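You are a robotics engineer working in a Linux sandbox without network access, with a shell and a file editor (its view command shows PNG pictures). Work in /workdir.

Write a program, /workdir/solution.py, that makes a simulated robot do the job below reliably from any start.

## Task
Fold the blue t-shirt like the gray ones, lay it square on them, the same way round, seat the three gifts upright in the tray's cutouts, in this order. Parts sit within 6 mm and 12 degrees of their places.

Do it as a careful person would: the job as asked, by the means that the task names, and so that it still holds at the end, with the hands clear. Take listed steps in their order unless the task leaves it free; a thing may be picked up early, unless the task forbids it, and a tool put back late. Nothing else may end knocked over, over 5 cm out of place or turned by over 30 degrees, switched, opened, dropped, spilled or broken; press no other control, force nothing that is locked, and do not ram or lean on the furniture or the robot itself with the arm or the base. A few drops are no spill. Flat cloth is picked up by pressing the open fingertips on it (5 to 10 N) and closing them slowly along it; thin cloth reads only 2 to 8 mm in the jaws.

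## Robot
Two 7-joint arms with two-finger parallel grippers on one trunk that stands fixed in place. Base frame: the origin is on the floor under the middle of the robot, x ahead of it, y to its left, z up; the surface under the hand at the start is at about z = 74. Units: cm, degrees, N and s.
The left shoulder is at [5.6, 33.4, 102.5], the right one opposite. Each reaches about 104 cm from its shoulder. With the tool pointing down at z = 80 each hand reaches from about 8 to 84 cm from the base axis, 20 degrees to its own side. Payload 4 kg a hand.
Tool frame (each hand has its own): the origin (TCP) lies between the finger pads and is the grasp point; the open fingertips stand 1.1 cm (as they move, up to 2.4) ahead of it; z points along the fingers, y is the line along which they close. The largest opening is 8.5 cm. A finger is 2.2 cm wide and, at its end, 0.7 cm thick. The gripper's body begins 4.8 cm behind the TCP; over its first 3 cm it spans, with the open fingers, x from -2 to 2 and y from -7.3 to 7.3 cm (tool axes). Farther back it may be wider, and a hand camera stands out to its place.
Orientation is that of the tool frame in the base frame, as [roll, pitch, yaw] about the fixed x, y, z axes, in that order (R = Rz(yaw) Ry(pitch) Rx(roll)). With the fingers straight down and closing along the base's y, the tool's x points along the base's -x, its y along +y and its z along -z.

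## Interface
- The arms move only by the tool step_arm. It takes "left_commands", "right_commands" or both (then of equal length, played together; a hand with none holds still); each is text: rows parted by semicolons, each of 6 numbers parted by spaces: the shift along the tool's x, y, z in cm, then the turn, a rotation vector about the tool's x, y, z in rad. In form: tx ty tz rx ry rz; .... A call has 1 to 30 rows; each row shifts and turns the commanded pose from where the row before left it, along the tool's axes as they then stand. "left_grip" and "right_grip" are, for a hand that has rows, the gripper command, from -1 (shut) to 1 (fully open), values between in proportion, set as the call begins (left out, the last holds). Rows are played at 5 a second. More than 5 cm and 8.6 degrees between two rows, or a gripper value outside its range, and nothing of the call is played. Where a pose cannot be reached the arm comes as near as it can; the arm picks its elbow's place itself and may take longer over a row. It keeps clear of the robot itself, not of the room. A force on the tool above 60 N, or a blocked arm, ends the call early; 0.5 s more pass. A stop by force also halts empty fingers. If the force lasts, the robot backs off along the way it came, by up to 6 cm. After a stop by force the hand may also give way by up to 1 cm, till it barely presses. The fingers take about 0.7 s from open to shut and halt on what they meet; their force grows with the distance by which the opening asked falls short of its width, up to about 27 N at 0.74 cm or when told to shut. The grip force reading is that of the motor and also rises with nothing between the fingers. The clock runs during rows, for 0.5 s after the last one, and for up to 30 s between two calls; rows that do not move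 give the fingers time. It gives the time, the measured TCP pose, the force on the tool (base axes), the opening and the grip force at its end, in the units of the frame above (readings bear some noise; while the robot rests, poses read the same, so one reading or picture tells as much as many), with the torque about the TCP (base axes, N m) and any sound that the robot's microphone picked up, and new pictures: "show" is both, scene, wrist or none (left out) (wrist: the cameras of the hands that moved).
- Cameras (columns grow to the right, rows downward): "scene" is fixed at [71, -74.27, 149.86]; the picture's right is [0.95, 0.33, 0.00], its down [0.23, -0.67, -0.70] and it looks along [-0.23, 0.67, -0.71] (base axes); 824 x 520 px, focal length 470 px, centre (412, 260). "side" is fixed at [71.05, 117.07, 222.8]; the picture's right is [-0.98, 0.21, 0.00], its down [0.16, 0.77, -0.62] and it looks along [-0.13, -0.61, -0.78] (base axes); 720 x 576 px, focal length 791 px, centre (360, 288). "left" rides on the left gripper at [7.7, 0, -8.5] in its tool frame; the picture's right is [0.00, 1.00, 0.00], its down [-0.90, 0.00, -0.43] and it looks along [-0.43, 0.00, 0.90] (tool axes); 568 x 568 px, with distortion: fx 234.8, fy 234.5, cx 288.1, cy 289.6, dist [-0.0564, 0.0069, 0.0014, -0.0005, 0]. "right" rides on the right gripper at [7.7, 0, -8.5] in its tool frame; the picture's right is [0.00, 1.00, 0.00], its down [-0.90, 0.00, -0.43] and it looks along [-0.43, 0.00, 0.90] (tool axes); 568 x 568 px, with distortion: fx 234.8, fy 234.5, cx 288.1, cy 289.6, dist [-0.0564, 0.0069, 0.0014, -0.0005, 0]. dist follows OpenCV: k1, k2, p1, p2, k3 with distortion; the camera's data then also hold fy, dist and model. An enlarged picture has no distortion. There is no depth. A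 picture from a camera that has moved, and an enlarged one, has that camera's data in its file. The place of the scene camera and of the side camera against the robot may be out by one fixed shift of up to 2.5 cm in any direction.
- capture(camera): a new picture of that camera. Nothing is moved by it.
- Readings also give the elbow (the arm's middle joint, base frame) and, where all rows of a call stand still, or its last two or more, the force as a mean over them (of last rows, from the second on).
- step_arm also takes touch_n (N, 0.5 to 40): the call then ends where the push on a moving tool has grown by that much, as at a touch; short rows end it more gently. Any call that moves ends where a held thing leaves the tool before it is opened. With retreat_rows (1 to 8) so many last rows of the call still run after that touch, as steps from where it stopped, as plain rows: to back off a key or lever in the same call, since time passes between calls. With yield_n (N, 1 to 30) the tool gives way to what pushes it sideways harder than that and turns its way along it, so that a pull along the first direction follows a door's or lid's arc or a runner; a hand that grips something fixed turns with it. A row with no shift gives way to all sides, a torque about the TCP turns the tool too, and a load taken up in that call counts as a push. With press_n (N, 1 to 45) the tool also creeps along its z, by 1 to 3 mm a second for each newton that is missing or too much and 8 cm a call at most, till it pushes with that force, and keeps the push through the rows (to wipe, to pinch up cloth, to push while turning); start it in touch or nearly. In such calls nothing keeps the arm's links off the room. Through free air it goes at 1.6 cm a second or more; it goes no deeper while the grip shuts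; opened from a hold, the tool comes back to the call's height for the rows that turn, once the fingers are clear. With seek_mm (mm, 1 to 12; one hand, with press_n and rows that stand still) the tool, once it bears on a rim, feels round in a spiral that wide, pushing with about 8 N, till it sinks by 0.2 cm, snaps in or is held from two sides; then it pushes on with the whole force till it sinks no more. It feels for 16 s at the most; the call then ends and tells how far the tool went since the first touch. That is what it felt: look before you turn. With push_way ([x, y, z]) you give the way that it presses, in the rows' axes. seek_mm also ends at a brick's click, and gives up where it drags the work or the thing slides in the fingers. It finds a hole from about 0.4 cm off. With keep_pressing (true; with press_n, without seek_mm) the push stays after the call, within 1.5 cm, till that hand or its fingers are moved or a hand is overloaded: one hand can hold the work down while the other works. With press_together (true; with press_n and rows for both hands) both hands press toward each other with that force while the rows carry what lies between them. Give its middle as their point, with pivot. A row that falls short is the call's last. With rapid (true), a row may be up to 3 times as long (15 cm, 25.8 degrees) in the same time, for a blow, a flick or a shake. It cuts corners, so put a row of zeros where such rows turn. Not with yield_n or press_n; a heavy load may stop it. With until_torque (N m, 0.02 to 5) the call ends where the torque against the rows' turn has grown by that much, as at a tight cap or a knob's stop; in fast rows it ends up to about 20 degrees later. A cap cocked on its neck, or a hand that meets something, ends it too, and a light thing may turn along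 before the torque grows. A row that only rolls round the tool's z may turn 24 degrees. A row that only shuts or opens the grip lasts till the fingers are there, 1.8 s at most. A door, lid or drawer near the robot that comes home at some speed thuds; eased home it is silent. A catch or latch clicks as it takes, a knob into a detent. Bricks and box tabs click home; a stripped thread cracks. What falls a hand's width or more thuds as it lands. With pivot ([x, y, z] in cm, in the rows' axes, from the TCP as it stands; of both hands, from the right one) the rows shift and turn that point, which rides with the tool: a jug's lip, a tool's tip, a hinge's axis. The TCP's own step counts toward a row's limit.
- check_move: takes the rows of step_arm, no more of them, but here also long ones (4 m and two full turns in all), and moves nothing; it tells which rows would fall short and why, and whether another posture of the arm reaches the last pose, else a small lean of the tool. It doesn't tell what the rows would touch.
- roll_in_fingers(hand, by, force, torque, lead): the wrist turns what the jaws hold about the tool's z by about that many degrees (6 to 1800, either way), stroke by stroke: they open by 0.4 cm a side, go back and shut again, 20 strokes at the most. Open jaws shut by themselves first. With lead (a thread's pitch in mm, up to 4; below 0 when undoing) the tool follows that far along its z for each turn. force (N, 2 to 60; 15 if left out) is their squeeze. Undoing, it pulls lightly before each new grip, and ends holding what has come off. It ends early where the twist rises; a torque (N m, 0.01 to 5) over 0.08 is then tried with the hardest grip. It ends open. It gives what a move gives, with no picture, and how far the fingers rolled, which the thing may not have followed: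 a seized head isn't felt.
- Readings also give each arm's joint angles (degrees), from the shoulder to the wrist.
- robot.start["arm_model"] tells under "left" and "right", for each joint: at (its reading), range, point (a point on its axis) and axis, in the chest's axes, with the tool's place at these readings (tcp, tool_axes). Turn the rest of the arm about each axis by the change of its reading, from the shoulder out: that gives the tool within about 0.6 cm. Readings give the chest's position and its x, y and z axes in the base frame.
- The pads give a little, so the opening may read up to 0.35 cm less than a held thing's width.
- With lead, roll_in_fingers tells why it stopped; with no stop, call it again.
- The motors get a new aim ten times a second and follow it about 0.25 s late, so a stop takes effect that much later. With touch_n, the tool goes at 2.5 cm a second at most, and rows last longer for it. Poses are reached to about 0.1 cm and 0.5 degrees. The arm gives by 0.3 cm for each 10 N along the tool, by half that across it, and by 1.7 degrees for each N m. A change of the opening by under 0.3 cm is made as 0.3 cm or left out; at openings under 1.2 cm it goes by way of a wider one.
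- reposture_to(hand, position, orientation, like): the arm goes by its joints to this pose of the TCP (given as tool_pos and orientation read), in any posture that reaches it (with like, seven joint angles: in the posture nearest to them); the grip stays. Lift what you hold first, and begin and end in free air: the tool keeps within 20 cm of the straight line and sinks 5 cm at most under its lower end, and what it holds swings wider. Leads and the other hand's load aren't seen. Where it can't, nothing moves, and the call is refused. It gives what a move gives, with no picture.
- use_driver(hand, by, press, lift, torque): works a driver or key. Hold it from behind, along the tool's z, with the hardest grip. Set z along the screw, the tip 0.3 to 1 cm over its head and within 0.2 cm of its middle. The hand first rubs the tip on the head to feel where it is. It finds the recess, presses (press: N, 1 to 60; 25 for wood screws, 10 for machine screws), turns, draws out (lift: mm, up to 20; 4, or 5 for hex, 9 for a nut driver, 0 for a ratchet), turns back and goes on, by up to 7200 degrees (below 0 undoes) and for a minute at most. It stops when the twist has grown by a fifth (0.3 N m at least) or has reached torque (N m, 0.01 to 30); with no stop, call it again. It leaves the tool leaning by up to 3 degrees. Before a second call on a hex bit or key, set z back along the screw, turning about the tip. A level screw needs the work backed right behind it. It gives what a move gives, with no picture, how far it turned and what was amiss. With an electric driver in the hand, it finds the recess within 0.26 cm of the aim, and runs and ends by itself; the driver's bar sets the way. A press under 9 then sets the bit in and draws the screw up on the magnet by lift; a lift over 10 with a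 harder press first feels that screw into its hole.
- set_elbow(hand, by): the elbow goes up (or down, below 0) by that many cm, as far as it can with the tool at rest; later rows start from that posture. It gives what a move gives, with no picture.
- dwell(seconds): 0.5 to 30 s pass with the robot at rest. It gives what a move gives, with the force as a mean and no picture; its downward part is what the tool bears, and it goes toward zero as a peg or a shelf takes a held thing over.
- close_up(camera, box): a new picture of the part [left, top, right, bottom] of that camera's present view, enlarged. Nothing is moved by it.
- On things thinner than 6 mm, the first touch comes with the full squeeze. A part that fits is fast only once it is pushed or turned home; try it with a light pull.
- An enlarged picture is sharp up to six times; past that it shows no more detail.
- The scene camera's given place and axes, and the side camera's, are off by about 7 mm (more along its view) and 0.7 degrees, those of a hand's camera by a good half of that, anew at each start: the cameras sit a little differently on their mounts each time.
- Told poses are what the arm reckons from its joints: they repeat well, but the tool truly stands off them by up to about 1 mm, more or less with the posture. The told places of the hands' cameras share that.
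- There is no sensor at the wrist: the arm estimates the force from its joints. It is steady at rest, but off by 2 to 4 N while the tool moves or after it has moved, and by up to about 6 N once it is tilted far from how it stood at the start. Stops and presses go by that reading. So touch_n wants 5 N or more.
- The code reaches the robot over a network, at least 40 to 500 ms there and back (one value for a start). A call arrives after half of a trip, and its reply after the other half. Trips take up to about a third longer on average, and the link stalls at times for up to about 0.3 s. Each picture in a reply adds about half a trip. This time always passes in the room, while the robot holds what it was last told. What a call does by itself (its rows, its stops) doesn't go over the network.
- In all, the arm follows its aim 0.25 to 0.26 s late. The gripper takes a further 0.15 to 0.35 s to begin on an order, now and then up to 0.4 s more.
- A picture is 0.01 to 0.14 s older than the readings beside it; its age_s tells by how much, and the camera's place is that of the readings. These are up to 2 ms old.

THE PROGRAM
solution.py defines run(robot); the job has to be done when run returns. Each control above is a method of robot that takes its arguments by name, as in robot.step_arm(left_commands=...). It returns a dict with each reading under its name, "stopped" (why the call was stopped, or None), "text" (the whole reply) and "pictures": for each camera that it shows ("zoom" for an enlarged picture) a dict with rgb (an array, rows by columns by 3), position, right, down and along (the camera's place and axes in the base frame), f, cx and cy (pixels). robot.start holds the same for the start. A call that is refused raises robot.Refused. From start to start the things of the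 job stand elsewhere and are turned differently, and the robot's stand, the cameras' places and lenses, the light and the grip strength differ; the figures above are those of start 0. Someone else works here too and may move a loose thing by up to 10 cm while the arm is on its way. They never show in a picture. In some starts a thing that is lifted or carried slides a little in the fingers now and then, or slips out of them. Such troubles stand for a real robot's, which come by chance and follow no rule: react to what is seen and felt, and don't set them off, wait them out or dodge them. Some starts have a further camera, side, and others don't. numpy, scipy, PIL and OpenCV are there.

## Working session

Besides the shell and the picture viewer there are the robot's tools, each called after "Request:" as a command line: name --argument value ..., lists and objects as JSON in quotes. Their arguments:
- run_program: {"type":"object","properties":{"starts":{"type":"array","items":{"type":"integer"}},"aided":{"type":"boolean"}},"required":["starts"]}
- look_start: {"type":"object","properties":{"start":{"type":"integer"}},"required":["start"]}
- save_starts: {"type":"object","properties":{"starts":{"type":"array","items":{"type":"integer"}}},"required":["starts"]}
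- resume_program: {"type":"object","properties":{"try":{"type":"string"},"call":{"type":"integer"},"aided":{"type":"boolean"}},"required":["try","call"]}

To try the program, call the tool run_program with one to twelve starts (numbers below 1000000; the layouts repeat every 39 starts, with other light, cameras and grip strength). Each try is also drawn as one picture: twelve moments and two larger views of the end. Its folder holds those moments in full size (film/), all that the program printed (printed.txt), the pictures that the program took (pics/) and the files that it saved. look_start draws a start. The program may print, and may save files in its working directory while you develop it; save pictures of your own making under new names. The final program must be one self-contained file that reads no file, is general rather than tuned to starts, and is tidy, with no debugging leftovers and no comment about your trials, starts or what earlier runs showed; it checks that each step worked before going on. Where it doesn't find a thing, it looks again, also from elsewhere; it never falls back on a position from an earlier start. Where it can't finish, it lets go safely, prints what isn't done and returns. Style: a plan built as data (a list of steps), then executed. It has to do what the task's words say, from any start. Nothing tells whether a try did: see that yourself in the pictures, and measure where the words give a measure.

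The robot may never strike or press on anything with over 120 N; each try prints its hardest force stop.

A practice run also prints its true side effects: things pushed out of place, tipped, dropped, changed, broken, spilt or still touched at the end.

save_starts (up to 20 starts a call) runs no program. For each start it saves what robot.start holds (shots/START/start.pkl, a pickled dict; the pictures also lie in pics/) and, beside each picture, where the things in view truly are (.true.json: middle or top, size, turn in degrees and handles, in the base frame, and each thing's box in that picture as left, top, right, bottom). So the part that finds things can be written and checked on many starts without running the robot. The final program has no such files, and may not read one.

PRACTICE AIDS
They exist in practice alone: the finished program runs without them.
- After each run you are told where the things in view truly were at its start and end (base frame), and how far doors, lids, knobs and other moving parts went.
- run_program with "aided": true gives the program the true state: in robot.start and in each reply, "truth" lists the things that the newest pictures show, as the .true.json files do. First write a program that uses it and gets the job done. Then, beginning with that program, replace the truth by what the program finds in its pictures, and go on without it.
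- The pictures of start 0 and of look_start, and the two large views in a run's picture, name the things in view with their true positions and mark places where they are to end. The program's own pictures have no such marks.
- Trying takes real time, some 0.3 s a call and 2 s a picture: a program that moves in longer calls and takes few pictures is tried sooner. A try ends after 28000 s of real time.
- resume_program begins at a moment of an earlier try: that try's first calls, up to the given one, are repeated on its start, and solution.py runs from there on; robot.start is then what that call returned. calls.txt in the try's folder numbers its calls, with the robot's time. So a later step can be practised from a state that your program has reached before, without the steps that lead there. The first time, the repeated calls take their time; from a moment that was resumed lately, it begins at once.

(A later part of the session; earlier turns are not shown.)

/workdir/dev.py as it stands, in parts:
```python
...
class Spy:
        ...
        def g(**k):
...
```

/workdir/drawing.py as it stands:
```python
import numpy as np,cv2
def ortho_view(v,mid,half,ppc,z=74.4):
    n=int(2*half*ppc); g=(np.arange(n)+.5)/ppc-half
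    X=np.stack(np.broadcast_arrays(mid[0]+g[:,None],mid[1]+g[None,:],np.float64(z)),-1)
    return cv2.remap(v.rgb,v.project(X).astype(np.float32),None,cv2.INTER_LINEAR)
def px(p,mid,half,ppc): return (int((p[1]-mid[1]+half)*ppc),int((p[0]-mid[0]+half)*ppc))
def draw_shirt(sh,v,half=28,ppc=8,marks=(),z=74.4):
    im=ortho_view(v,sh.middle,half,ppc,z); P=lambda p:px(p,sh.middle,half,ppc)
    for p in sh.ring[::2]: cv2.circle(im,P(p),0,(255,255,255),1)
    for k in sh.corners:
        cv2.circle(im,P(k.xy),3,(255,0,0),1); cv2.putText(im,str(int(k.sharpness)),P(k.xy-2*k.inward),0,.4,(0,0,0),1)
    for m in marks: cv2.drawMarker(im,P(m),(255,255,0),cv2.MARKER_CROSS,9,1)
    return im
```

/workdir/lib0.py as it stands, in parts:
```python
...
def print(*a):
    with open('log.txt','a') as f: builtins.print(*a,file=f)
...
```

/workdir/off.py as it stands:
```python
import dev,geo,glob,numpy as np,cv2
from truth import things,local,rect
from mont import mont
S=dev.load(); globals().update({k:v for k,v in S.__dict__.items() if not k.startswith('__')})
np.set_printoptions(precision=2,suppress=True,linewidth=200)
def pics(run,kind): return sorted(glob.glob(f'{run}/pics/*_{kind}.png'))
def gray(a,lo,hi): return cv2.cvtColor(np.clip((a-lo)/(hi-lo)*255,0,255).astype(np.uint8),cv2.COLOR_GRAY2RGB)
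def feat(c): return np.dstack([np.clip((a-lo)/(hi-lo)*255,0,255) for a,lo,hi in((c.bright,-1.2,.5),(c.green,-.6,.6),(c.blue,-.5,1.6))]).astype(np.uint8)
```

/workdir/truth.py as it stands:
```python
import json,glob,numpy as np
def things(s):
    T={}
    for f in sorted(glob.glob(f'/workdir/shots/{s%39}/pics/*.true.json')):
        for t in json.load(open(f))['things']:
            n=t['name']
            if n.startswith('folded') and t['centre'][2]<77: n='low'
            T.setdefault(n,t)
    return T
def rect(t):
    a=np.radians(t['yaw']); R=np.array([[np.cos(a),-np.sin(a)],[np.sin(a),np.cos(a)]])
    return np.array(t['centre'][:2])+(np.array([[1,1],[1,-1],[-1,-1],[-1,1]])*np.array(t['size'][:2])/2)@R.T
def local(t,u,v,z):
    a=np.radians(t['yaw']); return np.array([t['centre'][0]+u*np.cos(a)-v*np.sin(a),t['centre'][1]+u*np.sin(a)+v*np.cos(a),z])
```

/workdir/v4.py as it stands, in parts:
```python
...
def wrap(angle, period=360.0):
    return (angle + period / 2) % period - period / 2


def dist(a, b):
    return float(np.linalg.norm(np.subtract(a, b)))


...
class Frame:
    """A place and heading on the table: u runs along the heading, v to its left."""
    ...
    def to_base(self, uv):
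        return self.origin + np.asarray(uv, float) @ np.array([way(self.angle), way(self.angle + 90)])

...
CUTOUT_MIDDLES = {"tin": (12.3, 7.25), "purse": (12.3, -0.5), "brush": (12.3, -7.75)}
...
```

Request:
run_program --starts '[7020,7028,7038,7048,7049,7050,7053,7054,7055,7056,7057,7058]'

```text
start 7020: the program ran to its end; ended at 596 s after 230 calls; force stops 0; side effects: none; picture: runs/022_start7020/film.png
truly, at the start (base frame, cm): blue t-shirt middle [52.3, 5.9, 77.2], its own corners (two of the hem, then the upper outer ends) [[44.4, 5.5, 74.1], [51.6, 6.4, 74.1], [57.2, -3.9, 74.1], [46.8, 13.6, 74.1]], the middle of its top edge [60.7, 3.7, 74.5], 21% lying open; gift tray middle [63.9, -24.9, 74.9], turned 174.0 degrees; soap tin middle [59.6, 48.1, 76.5], turned -96.0 degrees; coin purse middle [60.2, 31.4, 76.3], turned -107.0 degrees; suede brush middle [59.9, 41.1, 76.5], turned 105.0 degrees; gift board middle [55.4, 39.7, 74.6], turned -89.0 degrees; folded gray t-shirt middle [64.4, -19.5, 77.5], turned 175.0 degrees; folded gray t-shirt middle [63.9, -20.1, 75.4], turned 174.0 degrees
truly, at the end (base frame, cm): blue t-shirt middle [64.9, -19.0, 80.0], its own corners (two of the hem, then the upper outer ends) [[71.3, -27.9, 78.9], [60.3, -25.6, 78.9], [61.5, -18.7, 80.2], [59.1, -20.3, 79.6]], the middle of its top edge [64.2, -31.2, 78.7], 26% lying open; gift tray middle [63.9, -24.8, 74.9], turned 174.0 degrees; soap tin middle [70.0, -37.8, 75.7], turned 21.0 degrees; coin purse middle [62.1, -37.0, 75.5], turned 174.0 degrees; suede brush middle [55.1, -36.1, 75.7], turned -6.0 degrees; gift board middle [55.4, 39.7, 74.6], turned -89.0 degrees
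seat the brush: the right hand does not hold the brush
The shirt lies folded on the pile and the three gifts are seated.

start 7028: the program ran to its end; ended at 508 s after 209 calls; force stops 0; side effects: none; picture: runs/022_start7028/film.png
truly, at the start (base frame, cm): blue t-shirt middle [47.3, 15.9, 77.2], its own corners (two of the hem, then the upper outer ends) [[39.4, 15.5, 74.1], [46.6, 16.4, 74.1], [52.2, 6.1, 74.1], [41.8, 23.6, 74.1]], the middle of its top edge [55.7, 13.7, 74.5], 21% lying open; gift tray middle [61.2, -18.3, 74.9], turned -16.0 degrees; soap tin middle [63.7, 42.6, 76.1], turned -30.0 degrees; coin purse middle [49.7, 56.1, 76.3], turned 75.0 degrees; suede brush middle [61.0, 57.8, 76.5], turned 74.0 degrees; gift board middle [53.0, 49.5, 74.6], turned -90.0 degrees
truly, at the end (base frame, cm): blue t-shirt middle [59.8, -24.2, 80.1], its own corners (two of the hem, then the upper outer ends) [[58.7, -16.5, 78.7], [63.2, -18.3, 78.8], [64.8, -25.5, 80.7], [63.7, -23.0, 79.9]], the middle of its top edge [61.8, -11.7, 78.2], 27% lying open; gift tray middle [61.2, -18.3, 74.9], turned -16.0 degrees; soap tin middle [57.6, -4.4, 75.7], turned -55.0 degrees; coin purse middle [65.1, -6.6, 75.5], turned -16.0 degrees; suede brush middle [72.1, -8.6, 75.7], turned -16.0 degrees; gift board middle [53.0, 49.5, 74.6], turned -90.0 degrees; folded gray t-shirt middle [59.8, -23.4, 77.5], turned -16.0 degrees
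The shirt lies folded on the pile and the three gifts are seated.

start 7038: the program ran to its end; ended at 624 s after 220 calls; force stops 0; side effects: none; picture: runs/022_start7038/film.png
truly, at the start (base frame, cm): blue t-shirt middle [52.3, 15.9, 77.2], its own corners (two of the hem, then the upper outer ends) [[44.4, 15.5, 74.1], [51.6, 16.4, 74.1], [57.2, 6.1, 74.1], [46.8, 23.6, 74.1]], the middle of its top edge [60.7, 13.7, 74.5], 21% lying open; gift tray middle [51.1, -18.0, 74.9], turned -102.0 degrees; soap tin middle [50.2, 52.0, 76.5], turned 24.0 degrees; coin purse middle [59.8, 45.9, 76.3], turned -83.0 degrees; suede brush middle [45.0, 42.9, 75.5], turned -10.0 degrees; gift board middle [58.1, 47.9, 74.6], turned -93.0 degrees; folded gray t-shirt middle [45.8, -17.0, 77.5], turned -102.0 degrees; folded gray t-shirt middle [46.3, -17.7, 75.4], turned -102.0 degrees
truly, at the end (base frame, cm): blue t-shirt middle [45.0, -16.4, 80.0], its own corners (two of the hem, then the upper outer ends) [[55.6, -13.6, 78.7], [52.2, -20.5, 78.9], [45.5, -18.8, 80.1], [44.7, -16.5, 79.9]], the middle of its top edge [56.8, -18.5, 78.7], 26% lying open; gift tray middle [51.1, -18.0, 74.9], turned -102.0 degrees; soap tin middle [64.7, -13.5, 75.7], turned -89.0 degrees; coin purse middle [63.1, -21.1, 75.5], turned -102.0 degrees; suede brush middle [61.6, -28.2, 75.7], turned 78.0 degrees; gift board middle [58.1, 47.9, 74.6], turned -93.0 degrees; folded gray t-shirt middle [45.9, -17.0, 77.5], turned -102.0 degrees
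The shirt lies folded on the pile and the three gifts are seated.

start 7048: the program ran to its end; ended at 684 s after 254 calls; force stops 0; side effects: none; picture: runs/022_start7048/film.png
truly, at the start (base frame, cm): blue t-shirt middle [51.7, 19.1, 77.2], its own corners (two of the hem, then the upper outer ends) [[59.6, 19.5, 74.1], [52.4, 18.6, 74.1], [46.8, 28.9, 74.1], [57.2, 11.4, 74.1]], the middle of its top edge [43.3, 21.3, 74.5], 20% lying open; gift tray middle [54.0, -18.0, 74.9], turned -93.0 degrees; soap tin middle [47.3, 55.5, 76.0], turned 162.0 degrees; coin purse middle [51.4, 47.1, 76.3], turned 8.0 degrees; suede brush middle [53.3, 65.0, 75.5], turned 97.0 degrees; gift board middle [58.8, 52.6, 74.6], turned -90.0 degrees; folded gray t-shirt middle [48.7, -17.8, 77.5], turned -93.0 degrees; folded gray t-shirt middle [49.2, -18.1, 75.4], turned -93.0 degrees
truly, at the end (base frame, cm): blue t-shirt middle [47.4, -17.7, 80.0], its own corners (two of the hem, then the upper outer ends) [[56.1, -14.6, 78.7], [55.9, -21.3, 78.7], [49.5, -15.8, 80.6], [46.7, -18.7, 80.8]], the middle of its top edge [58.4, -18.8, 78.7], 26% lying open; gift tray middle [54.0, -18.0, 74.9], turned -93.0 degrees; soap tin middle [66.7, -11.5, 75.7], turned 24.0 degrees; coin purse middle [66.4, -19.3, 75.5], turned -93.0 degrees; suede brush middle [66.1, -26.4, 75.7], turned -93.0 degrees; gift board middle [58.8, 52.6, 74.6], turned -89.0 degrees; folded gray t-shirt middle [48.7, -17.8, 77.5], turned -93.0 degrees
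The shirt lies folded on the pile and the three gifts are seated.

start 7049: the program ran to its end; ended at 575 s after 209 calls; force stops 0; side effects: none; picture: runs/022_start7049/film.png
truly, at the start (base frame, cm): blue t-shirt middle [47.3, 10.9, 77.2], its own corners (two of the hem, then the upper outer ends) [[39.4, 10.5, 74.1], [46.6, 11.4, 74.1], [52.2, 1.1, 74.1], [41.8, 18.6, 74.1]], the middle of its top edge [55.7, 8.7, 74.5], 21% lying open; gift tray middle [46.3, -29.8, 74.9], turned -107.0 degrees; soap tin middle [44.4, 42.4, 76.5], turned 74.0 degrees; coin purse middle [60.0, 39.1, 76.3], turned -21.0 degrees; suede brush middle [50.9, 50.8, 76.5], turned 66.0 degrees; gift board middle [52.9, 44.7, 74.6], turned -91.0 degrees; folded gray t-shirt middle [41.2, -28.3, 77.5], turned -107.0 degrees; folded gray t-shirt middle [41.6, -28.6, 75.4], turned -107.0 degrees
truly, at the end (base frame, cm): blue t-shirt middle [40.4, -28.8, 80.0], its own corners (two of the hem, then the upper outer ends) [[50.5, -24.3, 78.8], [46.6, -34.1, 78.8], [40.4, -30.3, 81.1], [40.5, -31.4, 79.9]], the middle of its top edge [52.4, -31.9, 78.5], 27% lying open; gift tray middle [46.4, -29.8, 74.9], turned -107.0 degrees; soap tin middle [60.2, -26.5, 75.7], turned -36.0 degrees; coin purse middle [58.0, -33.9, 75.5], turned -107.0 degrees; suede brush middle [55.8, -40.8, 75.7], turned 72.0 degrees; gift board middle [52.9, 44.7, 74.6], turned -91.0 degrees; folded gray t-shirt middle [41.2, -28.3, 77.5], turned -107.0 degrees; folded gray t-shirt middle [41.6, -28.6, 75.4], turned -107.0 degrees
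The shirt lies folded on the pile and the three gifts are seated.

start 7050: the program ran to its end; ended at 1492 s after 566 calls; force stops 0; side effects: none; picture: runs/022_start7050/film.png
truly, at the start (base frame, cm): blue t-shirt middle [46.7, 4.1, 77.2], its own corners (two of the hem, then the upper outer ends) [[54.6, 4.5, 74.1], [47.4, 3.6, 74.1], [41.8, 13.9, 74.1], [52.2, -3.6, 74.1]], the middle of its top edge [38.3, 6.3, 74.5], 20% lying open; gift tray middle [45.8, -30.7, 74.9], turned -88.0 degrees; soap tin middle [52.5, 47.6, 76.5], turned 172.0 degrees; coin purse middle [65.1, 48.9, 75.8], turned 4.0 degrees; suede brush middle [45.4, 30.4, 75.3], turned 32.0 degrees; gift board middle [58.5, 38.0, 74.6], turned -106.0 degrees; folded gray t-shirt middle [40.5, -31.0, 77.5], turned -88.0 degrees; folded gray t-shirt middle [41.3, -30.8, 75.4], turned -88.0 degrees
truly, at the end (base frame, cm): blue t-shirt middle [39.4, -30.7, 79.9], its own corners (two of the hem, then the upper outer ends) [[45.3, -26.6, 80.9], [47.6, -36.4, 78.7], [43.7, -28.7, 79.5], [37.9, -28.0, 79.6]], the middle of its top edge [51.1, -32.0, 78.7], 27% lying open; gift tray middle [45.8, -30.7, 74.9], turned -88.0 degrees; soap tin middle [57.8, -23.0, 75.7], turned 81.0 degrees; coin purse middle [58.1, -30.8, 75.5], turned -88.0 degrees; suede brush middle [58.4, -38.0, 75.7], turned 92.0 degrees; folded gray t-shirt middle [40.5, -31.0, 77.5], turned -88.0 degrees; folded gray t-shirt middle [41.3, -30.8, 75.4], turned -88.0 degrees; gift board middle [58.7, 37.8, 74.6], turned -106.0 degrees
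check that the shirt lies square: the shirt's size is off by 2.2 cm
check the shirt's width: the width is off by 1.4 cm
check the shirt's width: the width is off by 1.5 cm
The shirt lies folded on the pile and the three gifts are seated.

start 7053: the program ran to its end; ended at 503 s after 201 calls; force stops 0; side effects: none; picture: runs/022_start7053/film.png
truly, at the start (base frame, cm): blue t-shirt middle [47.3, 10.9, 77.2], its own corners (two of the hem, then the upper outer ends) [[39.4, 10.5, 74.1], [46.6, 11.4, 74.1], [52.2, 1.1, 74.1], [41.8, 18.6, 74.1]], the middle of its top edge [55.7, 8.7, 74.5], 21% lying open; gift tray middle [46.2, -29.2, 74.9], turned -84.0 degrees; soap tin middle [62.8, 55.1, 76.2], turned 8.0 degrees; coin purse middle [63.8, 42.5, 75.8], turned 172.0 degrees; suede brush middle [43.2, 42.1, 76.5], turned 47.0 degrees; folded gray t-shirt middle [40.9, -29.8, 77.5], turned -84.0 degrees; folded gray t-shirt middle [41.6, -29.3, 75.4], turned -85.0 degrees; gift board middle [52.3, 45.3, 74.6], turned -90.0 degrees
truly, at the end (base frame, cm): blue t-shirt middle [39.8, -29.6, 80.0], its own corners (two of the hem, then the upper outer ends) [[49.6, -26.4, 79.1], [48.7, -34.0, 79.2], [40.3, -32.5, 79.6], [41.1, -31.6, 79.6]], the middle of its top edge [51.8, -28.9, 78.7], 25% lying open; gift tray middle [46.2, -29.2, 74.9], turned -84.0 degrees; soap tin middle [57.9, -20.8, 75.7], turned -65.0 degrees; coin purse middle [58.5, -28.5, 75.5], turned -84.0 degrees; suede brush middle [59.4, -35.7, 75.7], turned 96.0 degrees; folded gray t-shirt middle [40.9, -29.8, 77.5], turned -84.0 degrees; gift board middle [52.3, 45.3, 74.6], turned -90.0 degrees; folded gray t-shirt middle [41.6, -29.3, 75.4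], turned -85.0 degrees
The shirt lies folded on the pile and the three gifts are seated.

start 7054: the program ran to its end; ended at 920 s after 364 calls; force stops 0; side effects: none; picture: runs/022_start7054/film.png
truly, at the start (base frame, cm): blue t-shirt middle [63.3, -53.4, 77.2], its own corners (two of the hem, then the upper outer ends) [[71.2, -53.2, 74.1], [64.0, -53.8, 74.1], [58.7, -43.4, 74.1], [68.5, -61.3, 74.1]], the middle of its top edge [55.0, -50.8, 74.5], 20% lying open; gift tray middle [61.2, -21.5, 74.9], turned -102.0 degrees; soap tin middle [72.0, 52.8, 76.5], turned -167.0 degrees; coin purse middle [70.4, 37.2, 76.3], turned -114.0 degrees; suede brush middle [60.9, 42.6, 76.5], turned -71.0 degrees; folded gray t-shirt middle [55.9, -20.4, 77.5], turned -102.0 degrees; folded gray t-shirt middle [56.4, -21.1, 75.4], turned -102.0 degrees
truly, at the end (base frame, cm): blue t-shirt middle [54.7, -21.1, 80.2], its own corners (two of the hem, then the upper outer ends) [[67.4, -19.9, 78.7], [59.4, -25.8, 78.8], [52.4, -25.6, 80.6], [56.6, -22.4, 80.2]], the middle of its top edge [66.6, -23.4, 78.7], 26% lying open; gift tray middle [61.2, -21.7, 74.9], turned -102.0 degrees; soap tin middle [74.7, -17.2, 75.7], turned 91.0 degrees; coin purse middle [73.3, -24.8, 75.5], turned -102.0 degrees; suede brush middle [71.7, -31.9, 75.7], turned -102.0 degrees; gift board middle [63.0, 44.5, 74.6], turned -90.0 degrees; folded gray t-shirt middle [56.0, -20.6, 77.5], turned -101.0 degrees
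check that the shirt lies square: the mean gap to a square outline is off by 0.8 cm
bring the brush: the left hand does not hold the brush
The shirt lies folded on the pile and the three gifts are seated.

start 7055: the program ran to its end; ended at 649 s after 236 calls; force stops 0; side effects: none; picture: runs/022_start7055/film.png
truly, at the start (base frame, cm): blue t-shirt middle [54.3, -53.9, 77.2], its own corners (two of the hem, then the upper outer ends) [[62.2, -53.5, 74.1], [55.0, -54.3, 74.1], [49.4, -44.0, 74.1], [59.8, -61.6, 74.1]], the middle of its top edge [45.9, -51.6, 74.5], 21% lying open; gift tray middle [47.8, -24.3, 74.9], turned -92.0 degrees; soap tin middle [55.7, 48.2, 76.5], turned -109.0 degrees; coin purse middle [52.0, 36.1, 76.3], turned -40.0 degrees; suede brush middle [63.3, 38.7, 76.5], turned -40.0 degrees; folded gray t-shirt middle [42.5, -24.2, 77.5], turned -92.0 degrees; folded gray t-shirt middle [43.0, -24.4, 75.4], turned -92.0 degrees
truly, at the end (base frame, cm): blue t-shirt middle [39.9, -24.6, 80.0], its own corners (two of the hem, then the upper outer ends) [[47.5, -22.0, 78.7], [48.8, -26.4, 78.9], [40.4, -31.9, 79.8], [40.7, -24.4, 80.8]], the middle of its top edge [52.1, -26.0, 78.7], 26% lying open; gift tray middle [47.9, -24.3, 74.9], turned -92.0 degrees; soap tin middle [60.5, -17.6, 75.7], turned 164.0 degrees; coin purse middle [60.3, -25.3, 75.5], turned -92.0 degrees; suede brush middle [60.0, -32.7, 75.7], turned -92.0 degrees; gift board middle [56.0, 43.4, 74.6], turned -105.0 degrees; folded gray t-shirt middle [42.5, -24.2, 77.5], turned -91.0 degrees; folded gray t-shirt middle [43.1, -24.3, 75.4], turned -92.0 degrees
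bring the brush: a move ended early: stopped in row 12 (left hand): the held thing left the tool; the commanded pose is now the measured one
The shirt lies folded on the pile and the three gifts are seated.

start 7056: the program ran to its end; ended at 778 s after 322 calls; force stops 0; side effects: none; picture: runs/022_start7056/film.png
truly, at the start (base frame, cm): blue t-shirt middle [52.3, 5.9, 77.2], its own corners (two of the hem, then the upper outer ends) [[44.4, 5.5, 74.1], [51.6, 6.4, 74.1], [57.2, -3.9, 74.1], [46.8, 13.6, 74.1]], the middle of its top edge [60.7, 3.7, 74.5], 21% lying open; gift tray middle [52.5, -33.9, 74.9], turned -100.0 degrees; soap tin middle [48.8, 37.7, 76.5], turned -165.0 degrees; coin purse middle [65.9, 30.9, 76.3], turned 38.0 degrees; suede brush middle [66.8, 50.3, 76.3], turned 151.0 degrees; folded gray t-shirt middle [47.3, -33.0, 77.5], turned -100.0 degrees; gift board middle [57.6, 39.4, 74.6], turned -89.0 degrees; folded gray t-shirt middle [47.7, -33.7, 75.4], turned -101.0 degrees
truly, at the end (base frame, cm): blue t-shirt middle [47.0, -32.8, 80.1], its own corners (two of the hem, then the upper outer ends) [[53.8, -30.0, 78.7], [54.3, -38.0, 78.7], [46.9, -36.8, 80.1], [52.3, -34.3, 80.0]], the middle of its top edge [59.1, -36.0, 78.1], 27% lying open; gift tray middle [52.5, -33.9, 74.9], turned -100.0 degrees; soap tin middle [66.0, -29.0, 75.7], turned 110.0 degrees; coin purse middle [64.6, -36.6, 75.5], turned -101.0 degrees; suede brush middle [63.3, -43.7, 75.7], turned 80.0 degrees; folded gray t-shirt middle [47.3, -33.0, 77.5], turned -100.0 degrees; folded gray t-shirt middle [47.7, -33.8, 75.4], turned -101.0 degrees; gift board middle [57.6, 39.4, 74.6], turned -89.0 degrees
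check that the shirt lies square: a loose end is off by 1.1 cm
bring the brush: the left hand does not hold the brush
The shirt lies folded on the pile and the three gifts are seated.

start 7057: the program ran to its end; ended at 574 s after 224 calls; force stops 0; side effects: none; picture: runs/022_start7057/film.png
truly, at the start (base frame, cm): blue t-shirt middle [46.7, 9.1, 77.2], its own corners (two of the hem, then the upper outer ends) [[54.6, 9.5, 74.1], [47.4, 8.6, 74.1], [41.8, 18.9, 74.1], [52.2, 1.4, 74.1]], the middle of its top edge [38.3, 11.3, 74.5], 20% lying open; gift tray middle [46.9, -32.3, 74.9], turned -109.0 degrees; soap tin middle [43.5, 39.3, 76.5], turned -64.0 degrees; coin purse middle [51.1, 50.1, 76.3], turned -33.0 degrees; suede brush middle [63.4, 37.9, 76.1], turned 21.0 degrees; gift board middle [52.7, 42.6, 74.6], turned -91.0 degrees; folded gray t-shirt middle [41.8, -30.6, 77.5], turned -109.0 degrees; folded gray t-shirt middle [42.2, -30.8, 75.4], turned -110.0 degrees
truly, at the end (base frame, cm): blue t-shirt middle [41.3, -30.4, 79.9], its own corners (two of the hem, then the upper outer ends) [[49.2, -31.8, 79.1], [47.1, -34.7, 78.9], [45.2, -28.9, 80.9], [42.9, -34.2, 79.5]], the middle of its top edge [52.7, -35.6, 77.8], 28% lying open; gift tray middle [46.9, -32.3, 74.9], turned -109.0 degrees; soap tin middle [60.8, -29.6, 75.7], turned -176.0 degrees; coin purse middle [58.2, -36.9, 75.5], turned -109.0 degrees; suede brush middle [56.0, -43.8, 75.7], turned 70.0 degrees; folded gray t-shirt middle [41.8, -30.6, 77.5], turned -109.0 degrees; gift board middle [52.7, 42.6, 74.6], turned -91.0 degrees; folded gray t-shirt middle [42.2, -30.8, 75.4], turned -110.0 degrees
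The shirt lies folded on the pile and the three gifts are seated.

start 7058: the program ran to its end; ended at 917 s after 352 calls; force stops 0; side effects: none; picture: runs/022_start7058/film.png
truly, at the start (base frame, cm): blue t-shirt middle [57.3, 6.0, 77.2], its own corners (two of the hem, then the upper outer ends) [[49.4, 5.5, 74.1], [56.6, 6.4, 74.1], [62.2, -3.9, 74.1], [51.8, 13.6, 74.1]], the middle of its top edge [65.7, 3.7, 74.5], 21% lying open; gift tray middle [60.8, -30.2, 74.9], turned -112.0 degrees; soap tin middle [57.9, 34.2, 76.5], turned -61.0 degrees; coin purse middle [70.7, 45.9, 76.3], turned -88.0 degrees; suede brush middle [71.7, 30.7, 76.5], turned 171.0 degrees; gift board middle [62.1, 38.4, 74.6], turned -87.0 degrees; folded gray t-shirt middle [55.8, -28.2, 77.5], turned -112.0 degrees; folded gray t-shirt middle [56.1, -28.2, 75.4], turned -112.0 degrees
truly, at the end (base frame, cm): blue t-shirt middle [55.0, -27.7, 80.0], its own corners (two of the hem, then the upper outer ends) [[62.3, -28.0, 79.1], [61.0, -32.9, 78.7], [59.2, -28.0, 80.4], [55.0, -33.1, 79.7]], the middle of its top edge [64.7, -33.7, 78.7], 26% lying open; gift tray middle [60.8, -30.1, 74.9], turned -112.0 degrees; soap tin middle [74.8, -28.0, 75.7], turned -159.0 degrees; coin purse middle [72.0, -35.2, 75.5], turned -112.0 degrees; suede brush middle [69.2, -42.0, 75.7], turned 67.0 degrees; folded gray t-shirt middle [55.8, -28.2, 77.5], turned -112.0 degrees; gift board middle [62.1, 38.4, 74.6], turned -87.0 degrees; folded gray t-shirt middle [56.1, -28.2, 75.4], turned -112.0 degrees
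check that the shirt lies square: the collar is off by 2.2 cm
The shirt lies folded on the pile and the three gifts are seated.
```

```bash
cd /workdir; python3 own.py 'runs/022*'; cp /tmp/m.png /tmp/m1.png; python3 ev.py 'runs/022*' >/dev/null; python3 -c "
import cv2,numpy as np
m=cv2.imread('/tmp/m.png'); h=m.shape[0]//2
cv2.imwrite('/tmp/a.png',m[:h]); cv2.imwrite('/tmp/b.png',m[h:])"
cat > t17.py <<'EOF'
from off import *
D={7020:((63.9,-24.8,174),(70.0,-37.8),(62.1,-37.0,174),(55.1,-36.1,-6)),
7028:((61.2,-18.3,-16),(57.6,-4.4),(65.1,-6.6,-16),(72.1,-8.6,-16)),
7038:((51.1,-18.0,-102),(64.7,-13.5),(63.1,-21.1,-102),(61.6,-28.2,78)),
7048:((54.0,-18.0,-93),(66.7,-11.5),(66.4,-19.3,-93),(66.1,-26.4,-93)),
7049:((46.4,-29.8,-107),(60.2,-26.5),(58.0,-33.9,-107),(55.8,-40.8,72)),
7050:((45.8,-30.7,-88),(57.8,-23.0),(58.1,-30.8,-88),(58.4,-38.0,92)),
7053:((46.2,-29.2,-84),(57.9,-20.8),(58.5,-28.5,-84),(59.4,-35.7,96)),
7054:((61.2,-21.7,-102),(74.7,-17.2),(73.3,-24.8,-102),(71.7,-31.9,-102)),
7055:((47.9,-24.3,-92),(60.5,-17.6),(60.3,-25.3,-92),(60.0,-32.7,-92)),
7056:((52.5,-33.9,-100),(66.0,-29.0),(64.6,-36.6,-101),(63.3,-43.7,80)),
7057:((46.9,-32.3,-109),(60.8,-29.6),(58.2,-36.9,-109),(56.0,-43.8,70)),
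7058:((60.8,-30.1,-112),(74.8,-28.0),(72.0,-35.2,-112),(69.2,-42.0,67))}
for s,(t,*g) in D.items():
    f=Frame(np.array(t[:2]),t[2]+90)
    print(s,[round(dist(f.to_base(m),x[:2]),2) for m,x in zip(CUTOUT_MIDDLES.values(),g)],[round(wrap(x[2]-t[2],180)) for x in g[1:]])
EOF
python3 t17.py
```

```text
0 7020 114 box [ 0.3 -0.4] size [-0.5 -1.4] edges [-0.5  0.8 -0.7  0.4] gap 0.64 loose 0.9 neck -0.4 turn -4 pile err [0.9 0.3] 2
1 7028 122 box [ 0.3 -1.2] size [ 0.2 -1.5] edges [-0.5  0.8 -0.6 -0.6] gap 0.35 loose 0.2 neck -1.2 turn 1 pile err [-0.1  0.5] 1
2 7038 126 box [-0.6 -0.9] size [-0.7 -1.5] edges [-0.6 -0.  -0.8 -0.1] gap 0.41 loose 0.4 neck -0.8 turn 0 pile err [0.2 0.3] 0
3 7048 151 box [-1.2 -0.6] size [-1.4 -0.9] edges [-0.3 -0.9 -0.3 -0.3] gap 0.34 loose 0.2 neck 0.5 turn 0 pile err [0.2 0.1] 0
4 7049 126 box [ 0.1 -0.5] size [-0.1 -1.1] edges [-0.7  0.8  0.4 -0.9] gap 0.41 loose 0.3 neck 0.0 turn 1 pile err [0.4 0.5] -1
5 7050 142 box [-0.4 -0.9] size [-0.5 -2.2] edges [ 0.4 -0.8 -1.2  0.3] gap 0.61 loose 1.0 neck -0.2 turn -1 pile err [0.4 0.3] 1
6 7050 510 box [-0.7  1. ] size [-0.5  0.4] edges [-0.4 -0.3  0.8  0.2] gap 0.53 loose 0.3 neck 1.5 turn -4 pile err [0.5 0.3] 1
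7 7053 113 box [-0.5 -1.1] size [-0.9 -1.9] edges [-0.4 -0.1 -0.6 -0.5] gap 0.51 loose 0.2 neck 0.3 turn -3 pile err [0.5 0.3] 0
8 7054 138 box [0.2 1.3] size [-0.1  0.7] edges [ 0.5 -0.3  2.  -0.7] gap 0.80 loose 1.0 neck -0.1 turn 3 pile err [ 0.3 -0.1] 0
9 7054 277 box [ 0.5 -0.6] size [-0.7 -1.1] edges [ 0.2  0.3 -0.1 -0.6] gap 0.62 loose 0.4 neck 0.6 turn -4 pile err [ 0.4 -0.3] 0
10 7055 138 box [-0.   0.4] size [ 0.  -0.6] edges [ 0.7 -0.7  1.1 -0.6] gap 0.66 loose 0.4 neck 1.5 turn -3 pile err [ 0.1 -0.4] 2
11 7056 112 box [-0.4 -0. ] size [-0.5 -2.2] edges [-1.   0.6  0.5 -0.5] gap 0.59 loose 1.2 neck 0.3 turn -3 pile err [0.4 0. ] -2
12 7056 221 box [-0.7 -0.1] size [-0.6 -0.8] edges [-0.9  0.2  0.3 -0.4] gap 0.39 loose 0.3 neck 0.4 turn -2 pile err [0.4 0. ] -2
13 7057 141 box [0.4 0.9] size [ 0.6 -0.8] edges [-0.7  1.1  0.9  0. ] gap 0.62 loose 0.5 neck 1.2 turn -6 pile err [ 0.3 -1. ] 1
14 7058 124 box [-0.1  0.6] size [-0.2 -0.2] edges [-0.5  0.4 -0.6  1.2] gap 0.48 loose 0.4 neck -1.5 turn -0 pile err [0.4 0.4] 1
15 7058 281 box [-0.5  0.9] size [-0.9 -0.8] edges [-0.5 -0.   1.  -0.1] gap 0.85 loose 0.3 neck 2.1 turn -7 pile err [0.4 0.4] 1
7020 [0.18, 0.03, 0.23] [0, 0]
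7028 [0.08, 0.03, 0.06] [0, 0]
7038 [0.07, 0.09, 0.1] [0, 0]
7048 [0.1, 0.21, 0.22] [0, 0]
7049 [0.09, 0.03, 0.1] [0, -1]
7050 [0.05, 0.03, 0.04] [0, 0]
7053 [0.24, 0.09, 0.18] [0, 0]
7054 [0.05, 0.18, 0.1] [0, 0]
7055 [0.13, 0.14, 0.24] [0, 0]
7056 [0.16, 0.1, 0.05] [-1, 0]
7057 [0.18, 0.21, 0.17] [0, -1]
7058 [0.12, 0.03, 0.15] [0, -1]
```

View /tmp/a.png

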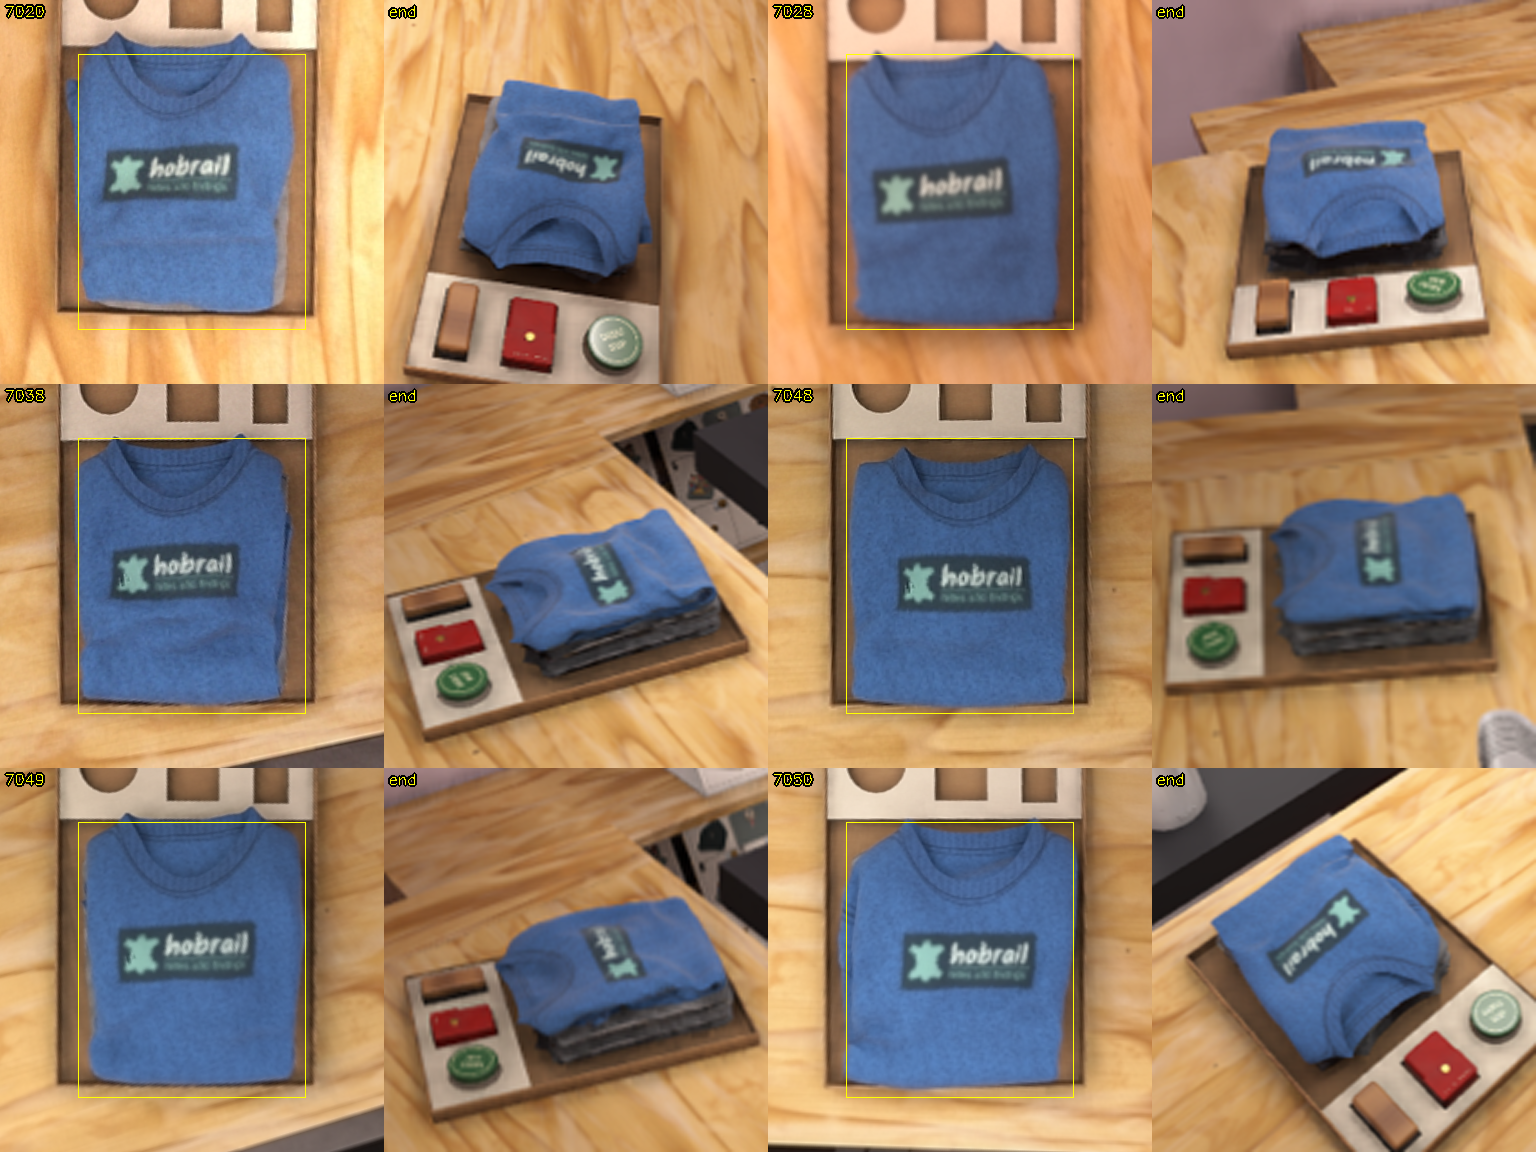

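View /tmp/b.png

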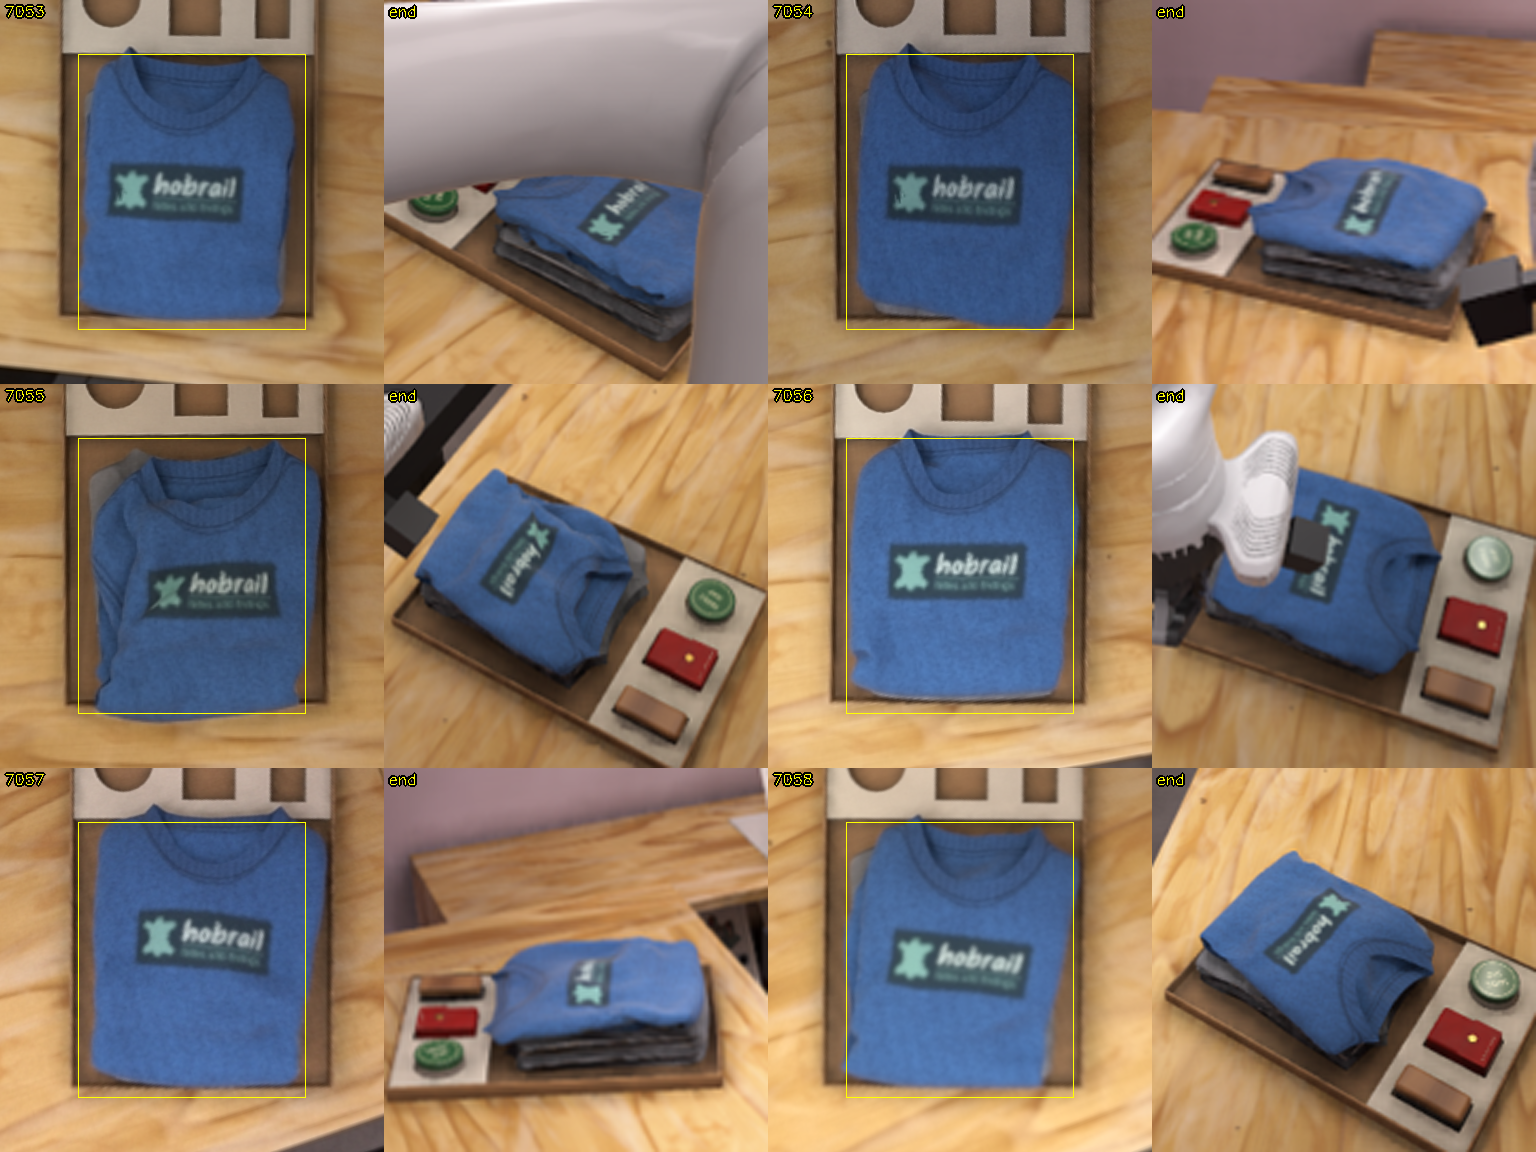

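```bash
cd /workdir; cmp solution.py v4.py && echo same; wc -l solution.py; python3 -m py_compile solution.py && echo compiles; grep -nE "open\(|truth|pickle|imwrite|\.save\(|start [0-9]{2,}" solution.py; ls runs | tail -15; python3 ev.py 'runs/022*' 2>&1 | tail -60
```

```text
same
1764 solution.py
compiles
021_start6028
021_start6030
021_start6031
022_start7020
022_start7028
022_start7038
022_start7048
022_start7049
022_start7050
022_start7053
022_start7054
022_start7055
022_start7056
022_start7057
022_start7058
7020 u -10.0(-9.5)..12.9  v -8.3(-7.2)..10.4(9.5) area 377 neck 1.1
7028 u -11.0(-10.9)..12.2  v -8.2(-8.1)..9.4(9.2) area 382 neck 2.0
7038 u -10.6(-10.5)..11.7  v -8.3(-7.8)..9.7(9.4) area 369 neck 1.1
7048 u -10.9(-10.8)..10.7  v -9.1(-8.8)..9.2(9.0) area 370 neck -0.5
7049 u -10.4(-10.3)..12.5  v -9.4(-9.0)..9.0(8.5) area 388 neck 0.3
7050 u -10.7(-10.5)..11.6  v -9.8(-9.0)..10.0(9.6) area 397 neck -1.0
7053 u -10.6(-10.4)..11.8  v -8.5(-8.0)..9.3(8.9) area 358 neck 0.1
7054 u -11.3(-10.5)..12.1  v -9.7(-9.2)..8.5(8.4) area 376 neck -0.9
7055 u -12.1(-11.7)..11.1  v -10.7(-10.2)..8.3(7.9) area 386 neck -1.5
7056 u -10.1(-10.0)..11.9  v -9.8(-8.9)..9.2(9.0) area 385 neck -0.7
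7057 u -10.5(-10.4)..12.7  v -11.2(-9.8)..8.3(8.1) area 408 neck -2.0
7058 u -10.5(-10.5)..11.7  v -9.9(-8.2)..9.6(9.3) area 371 neck -1.5
```

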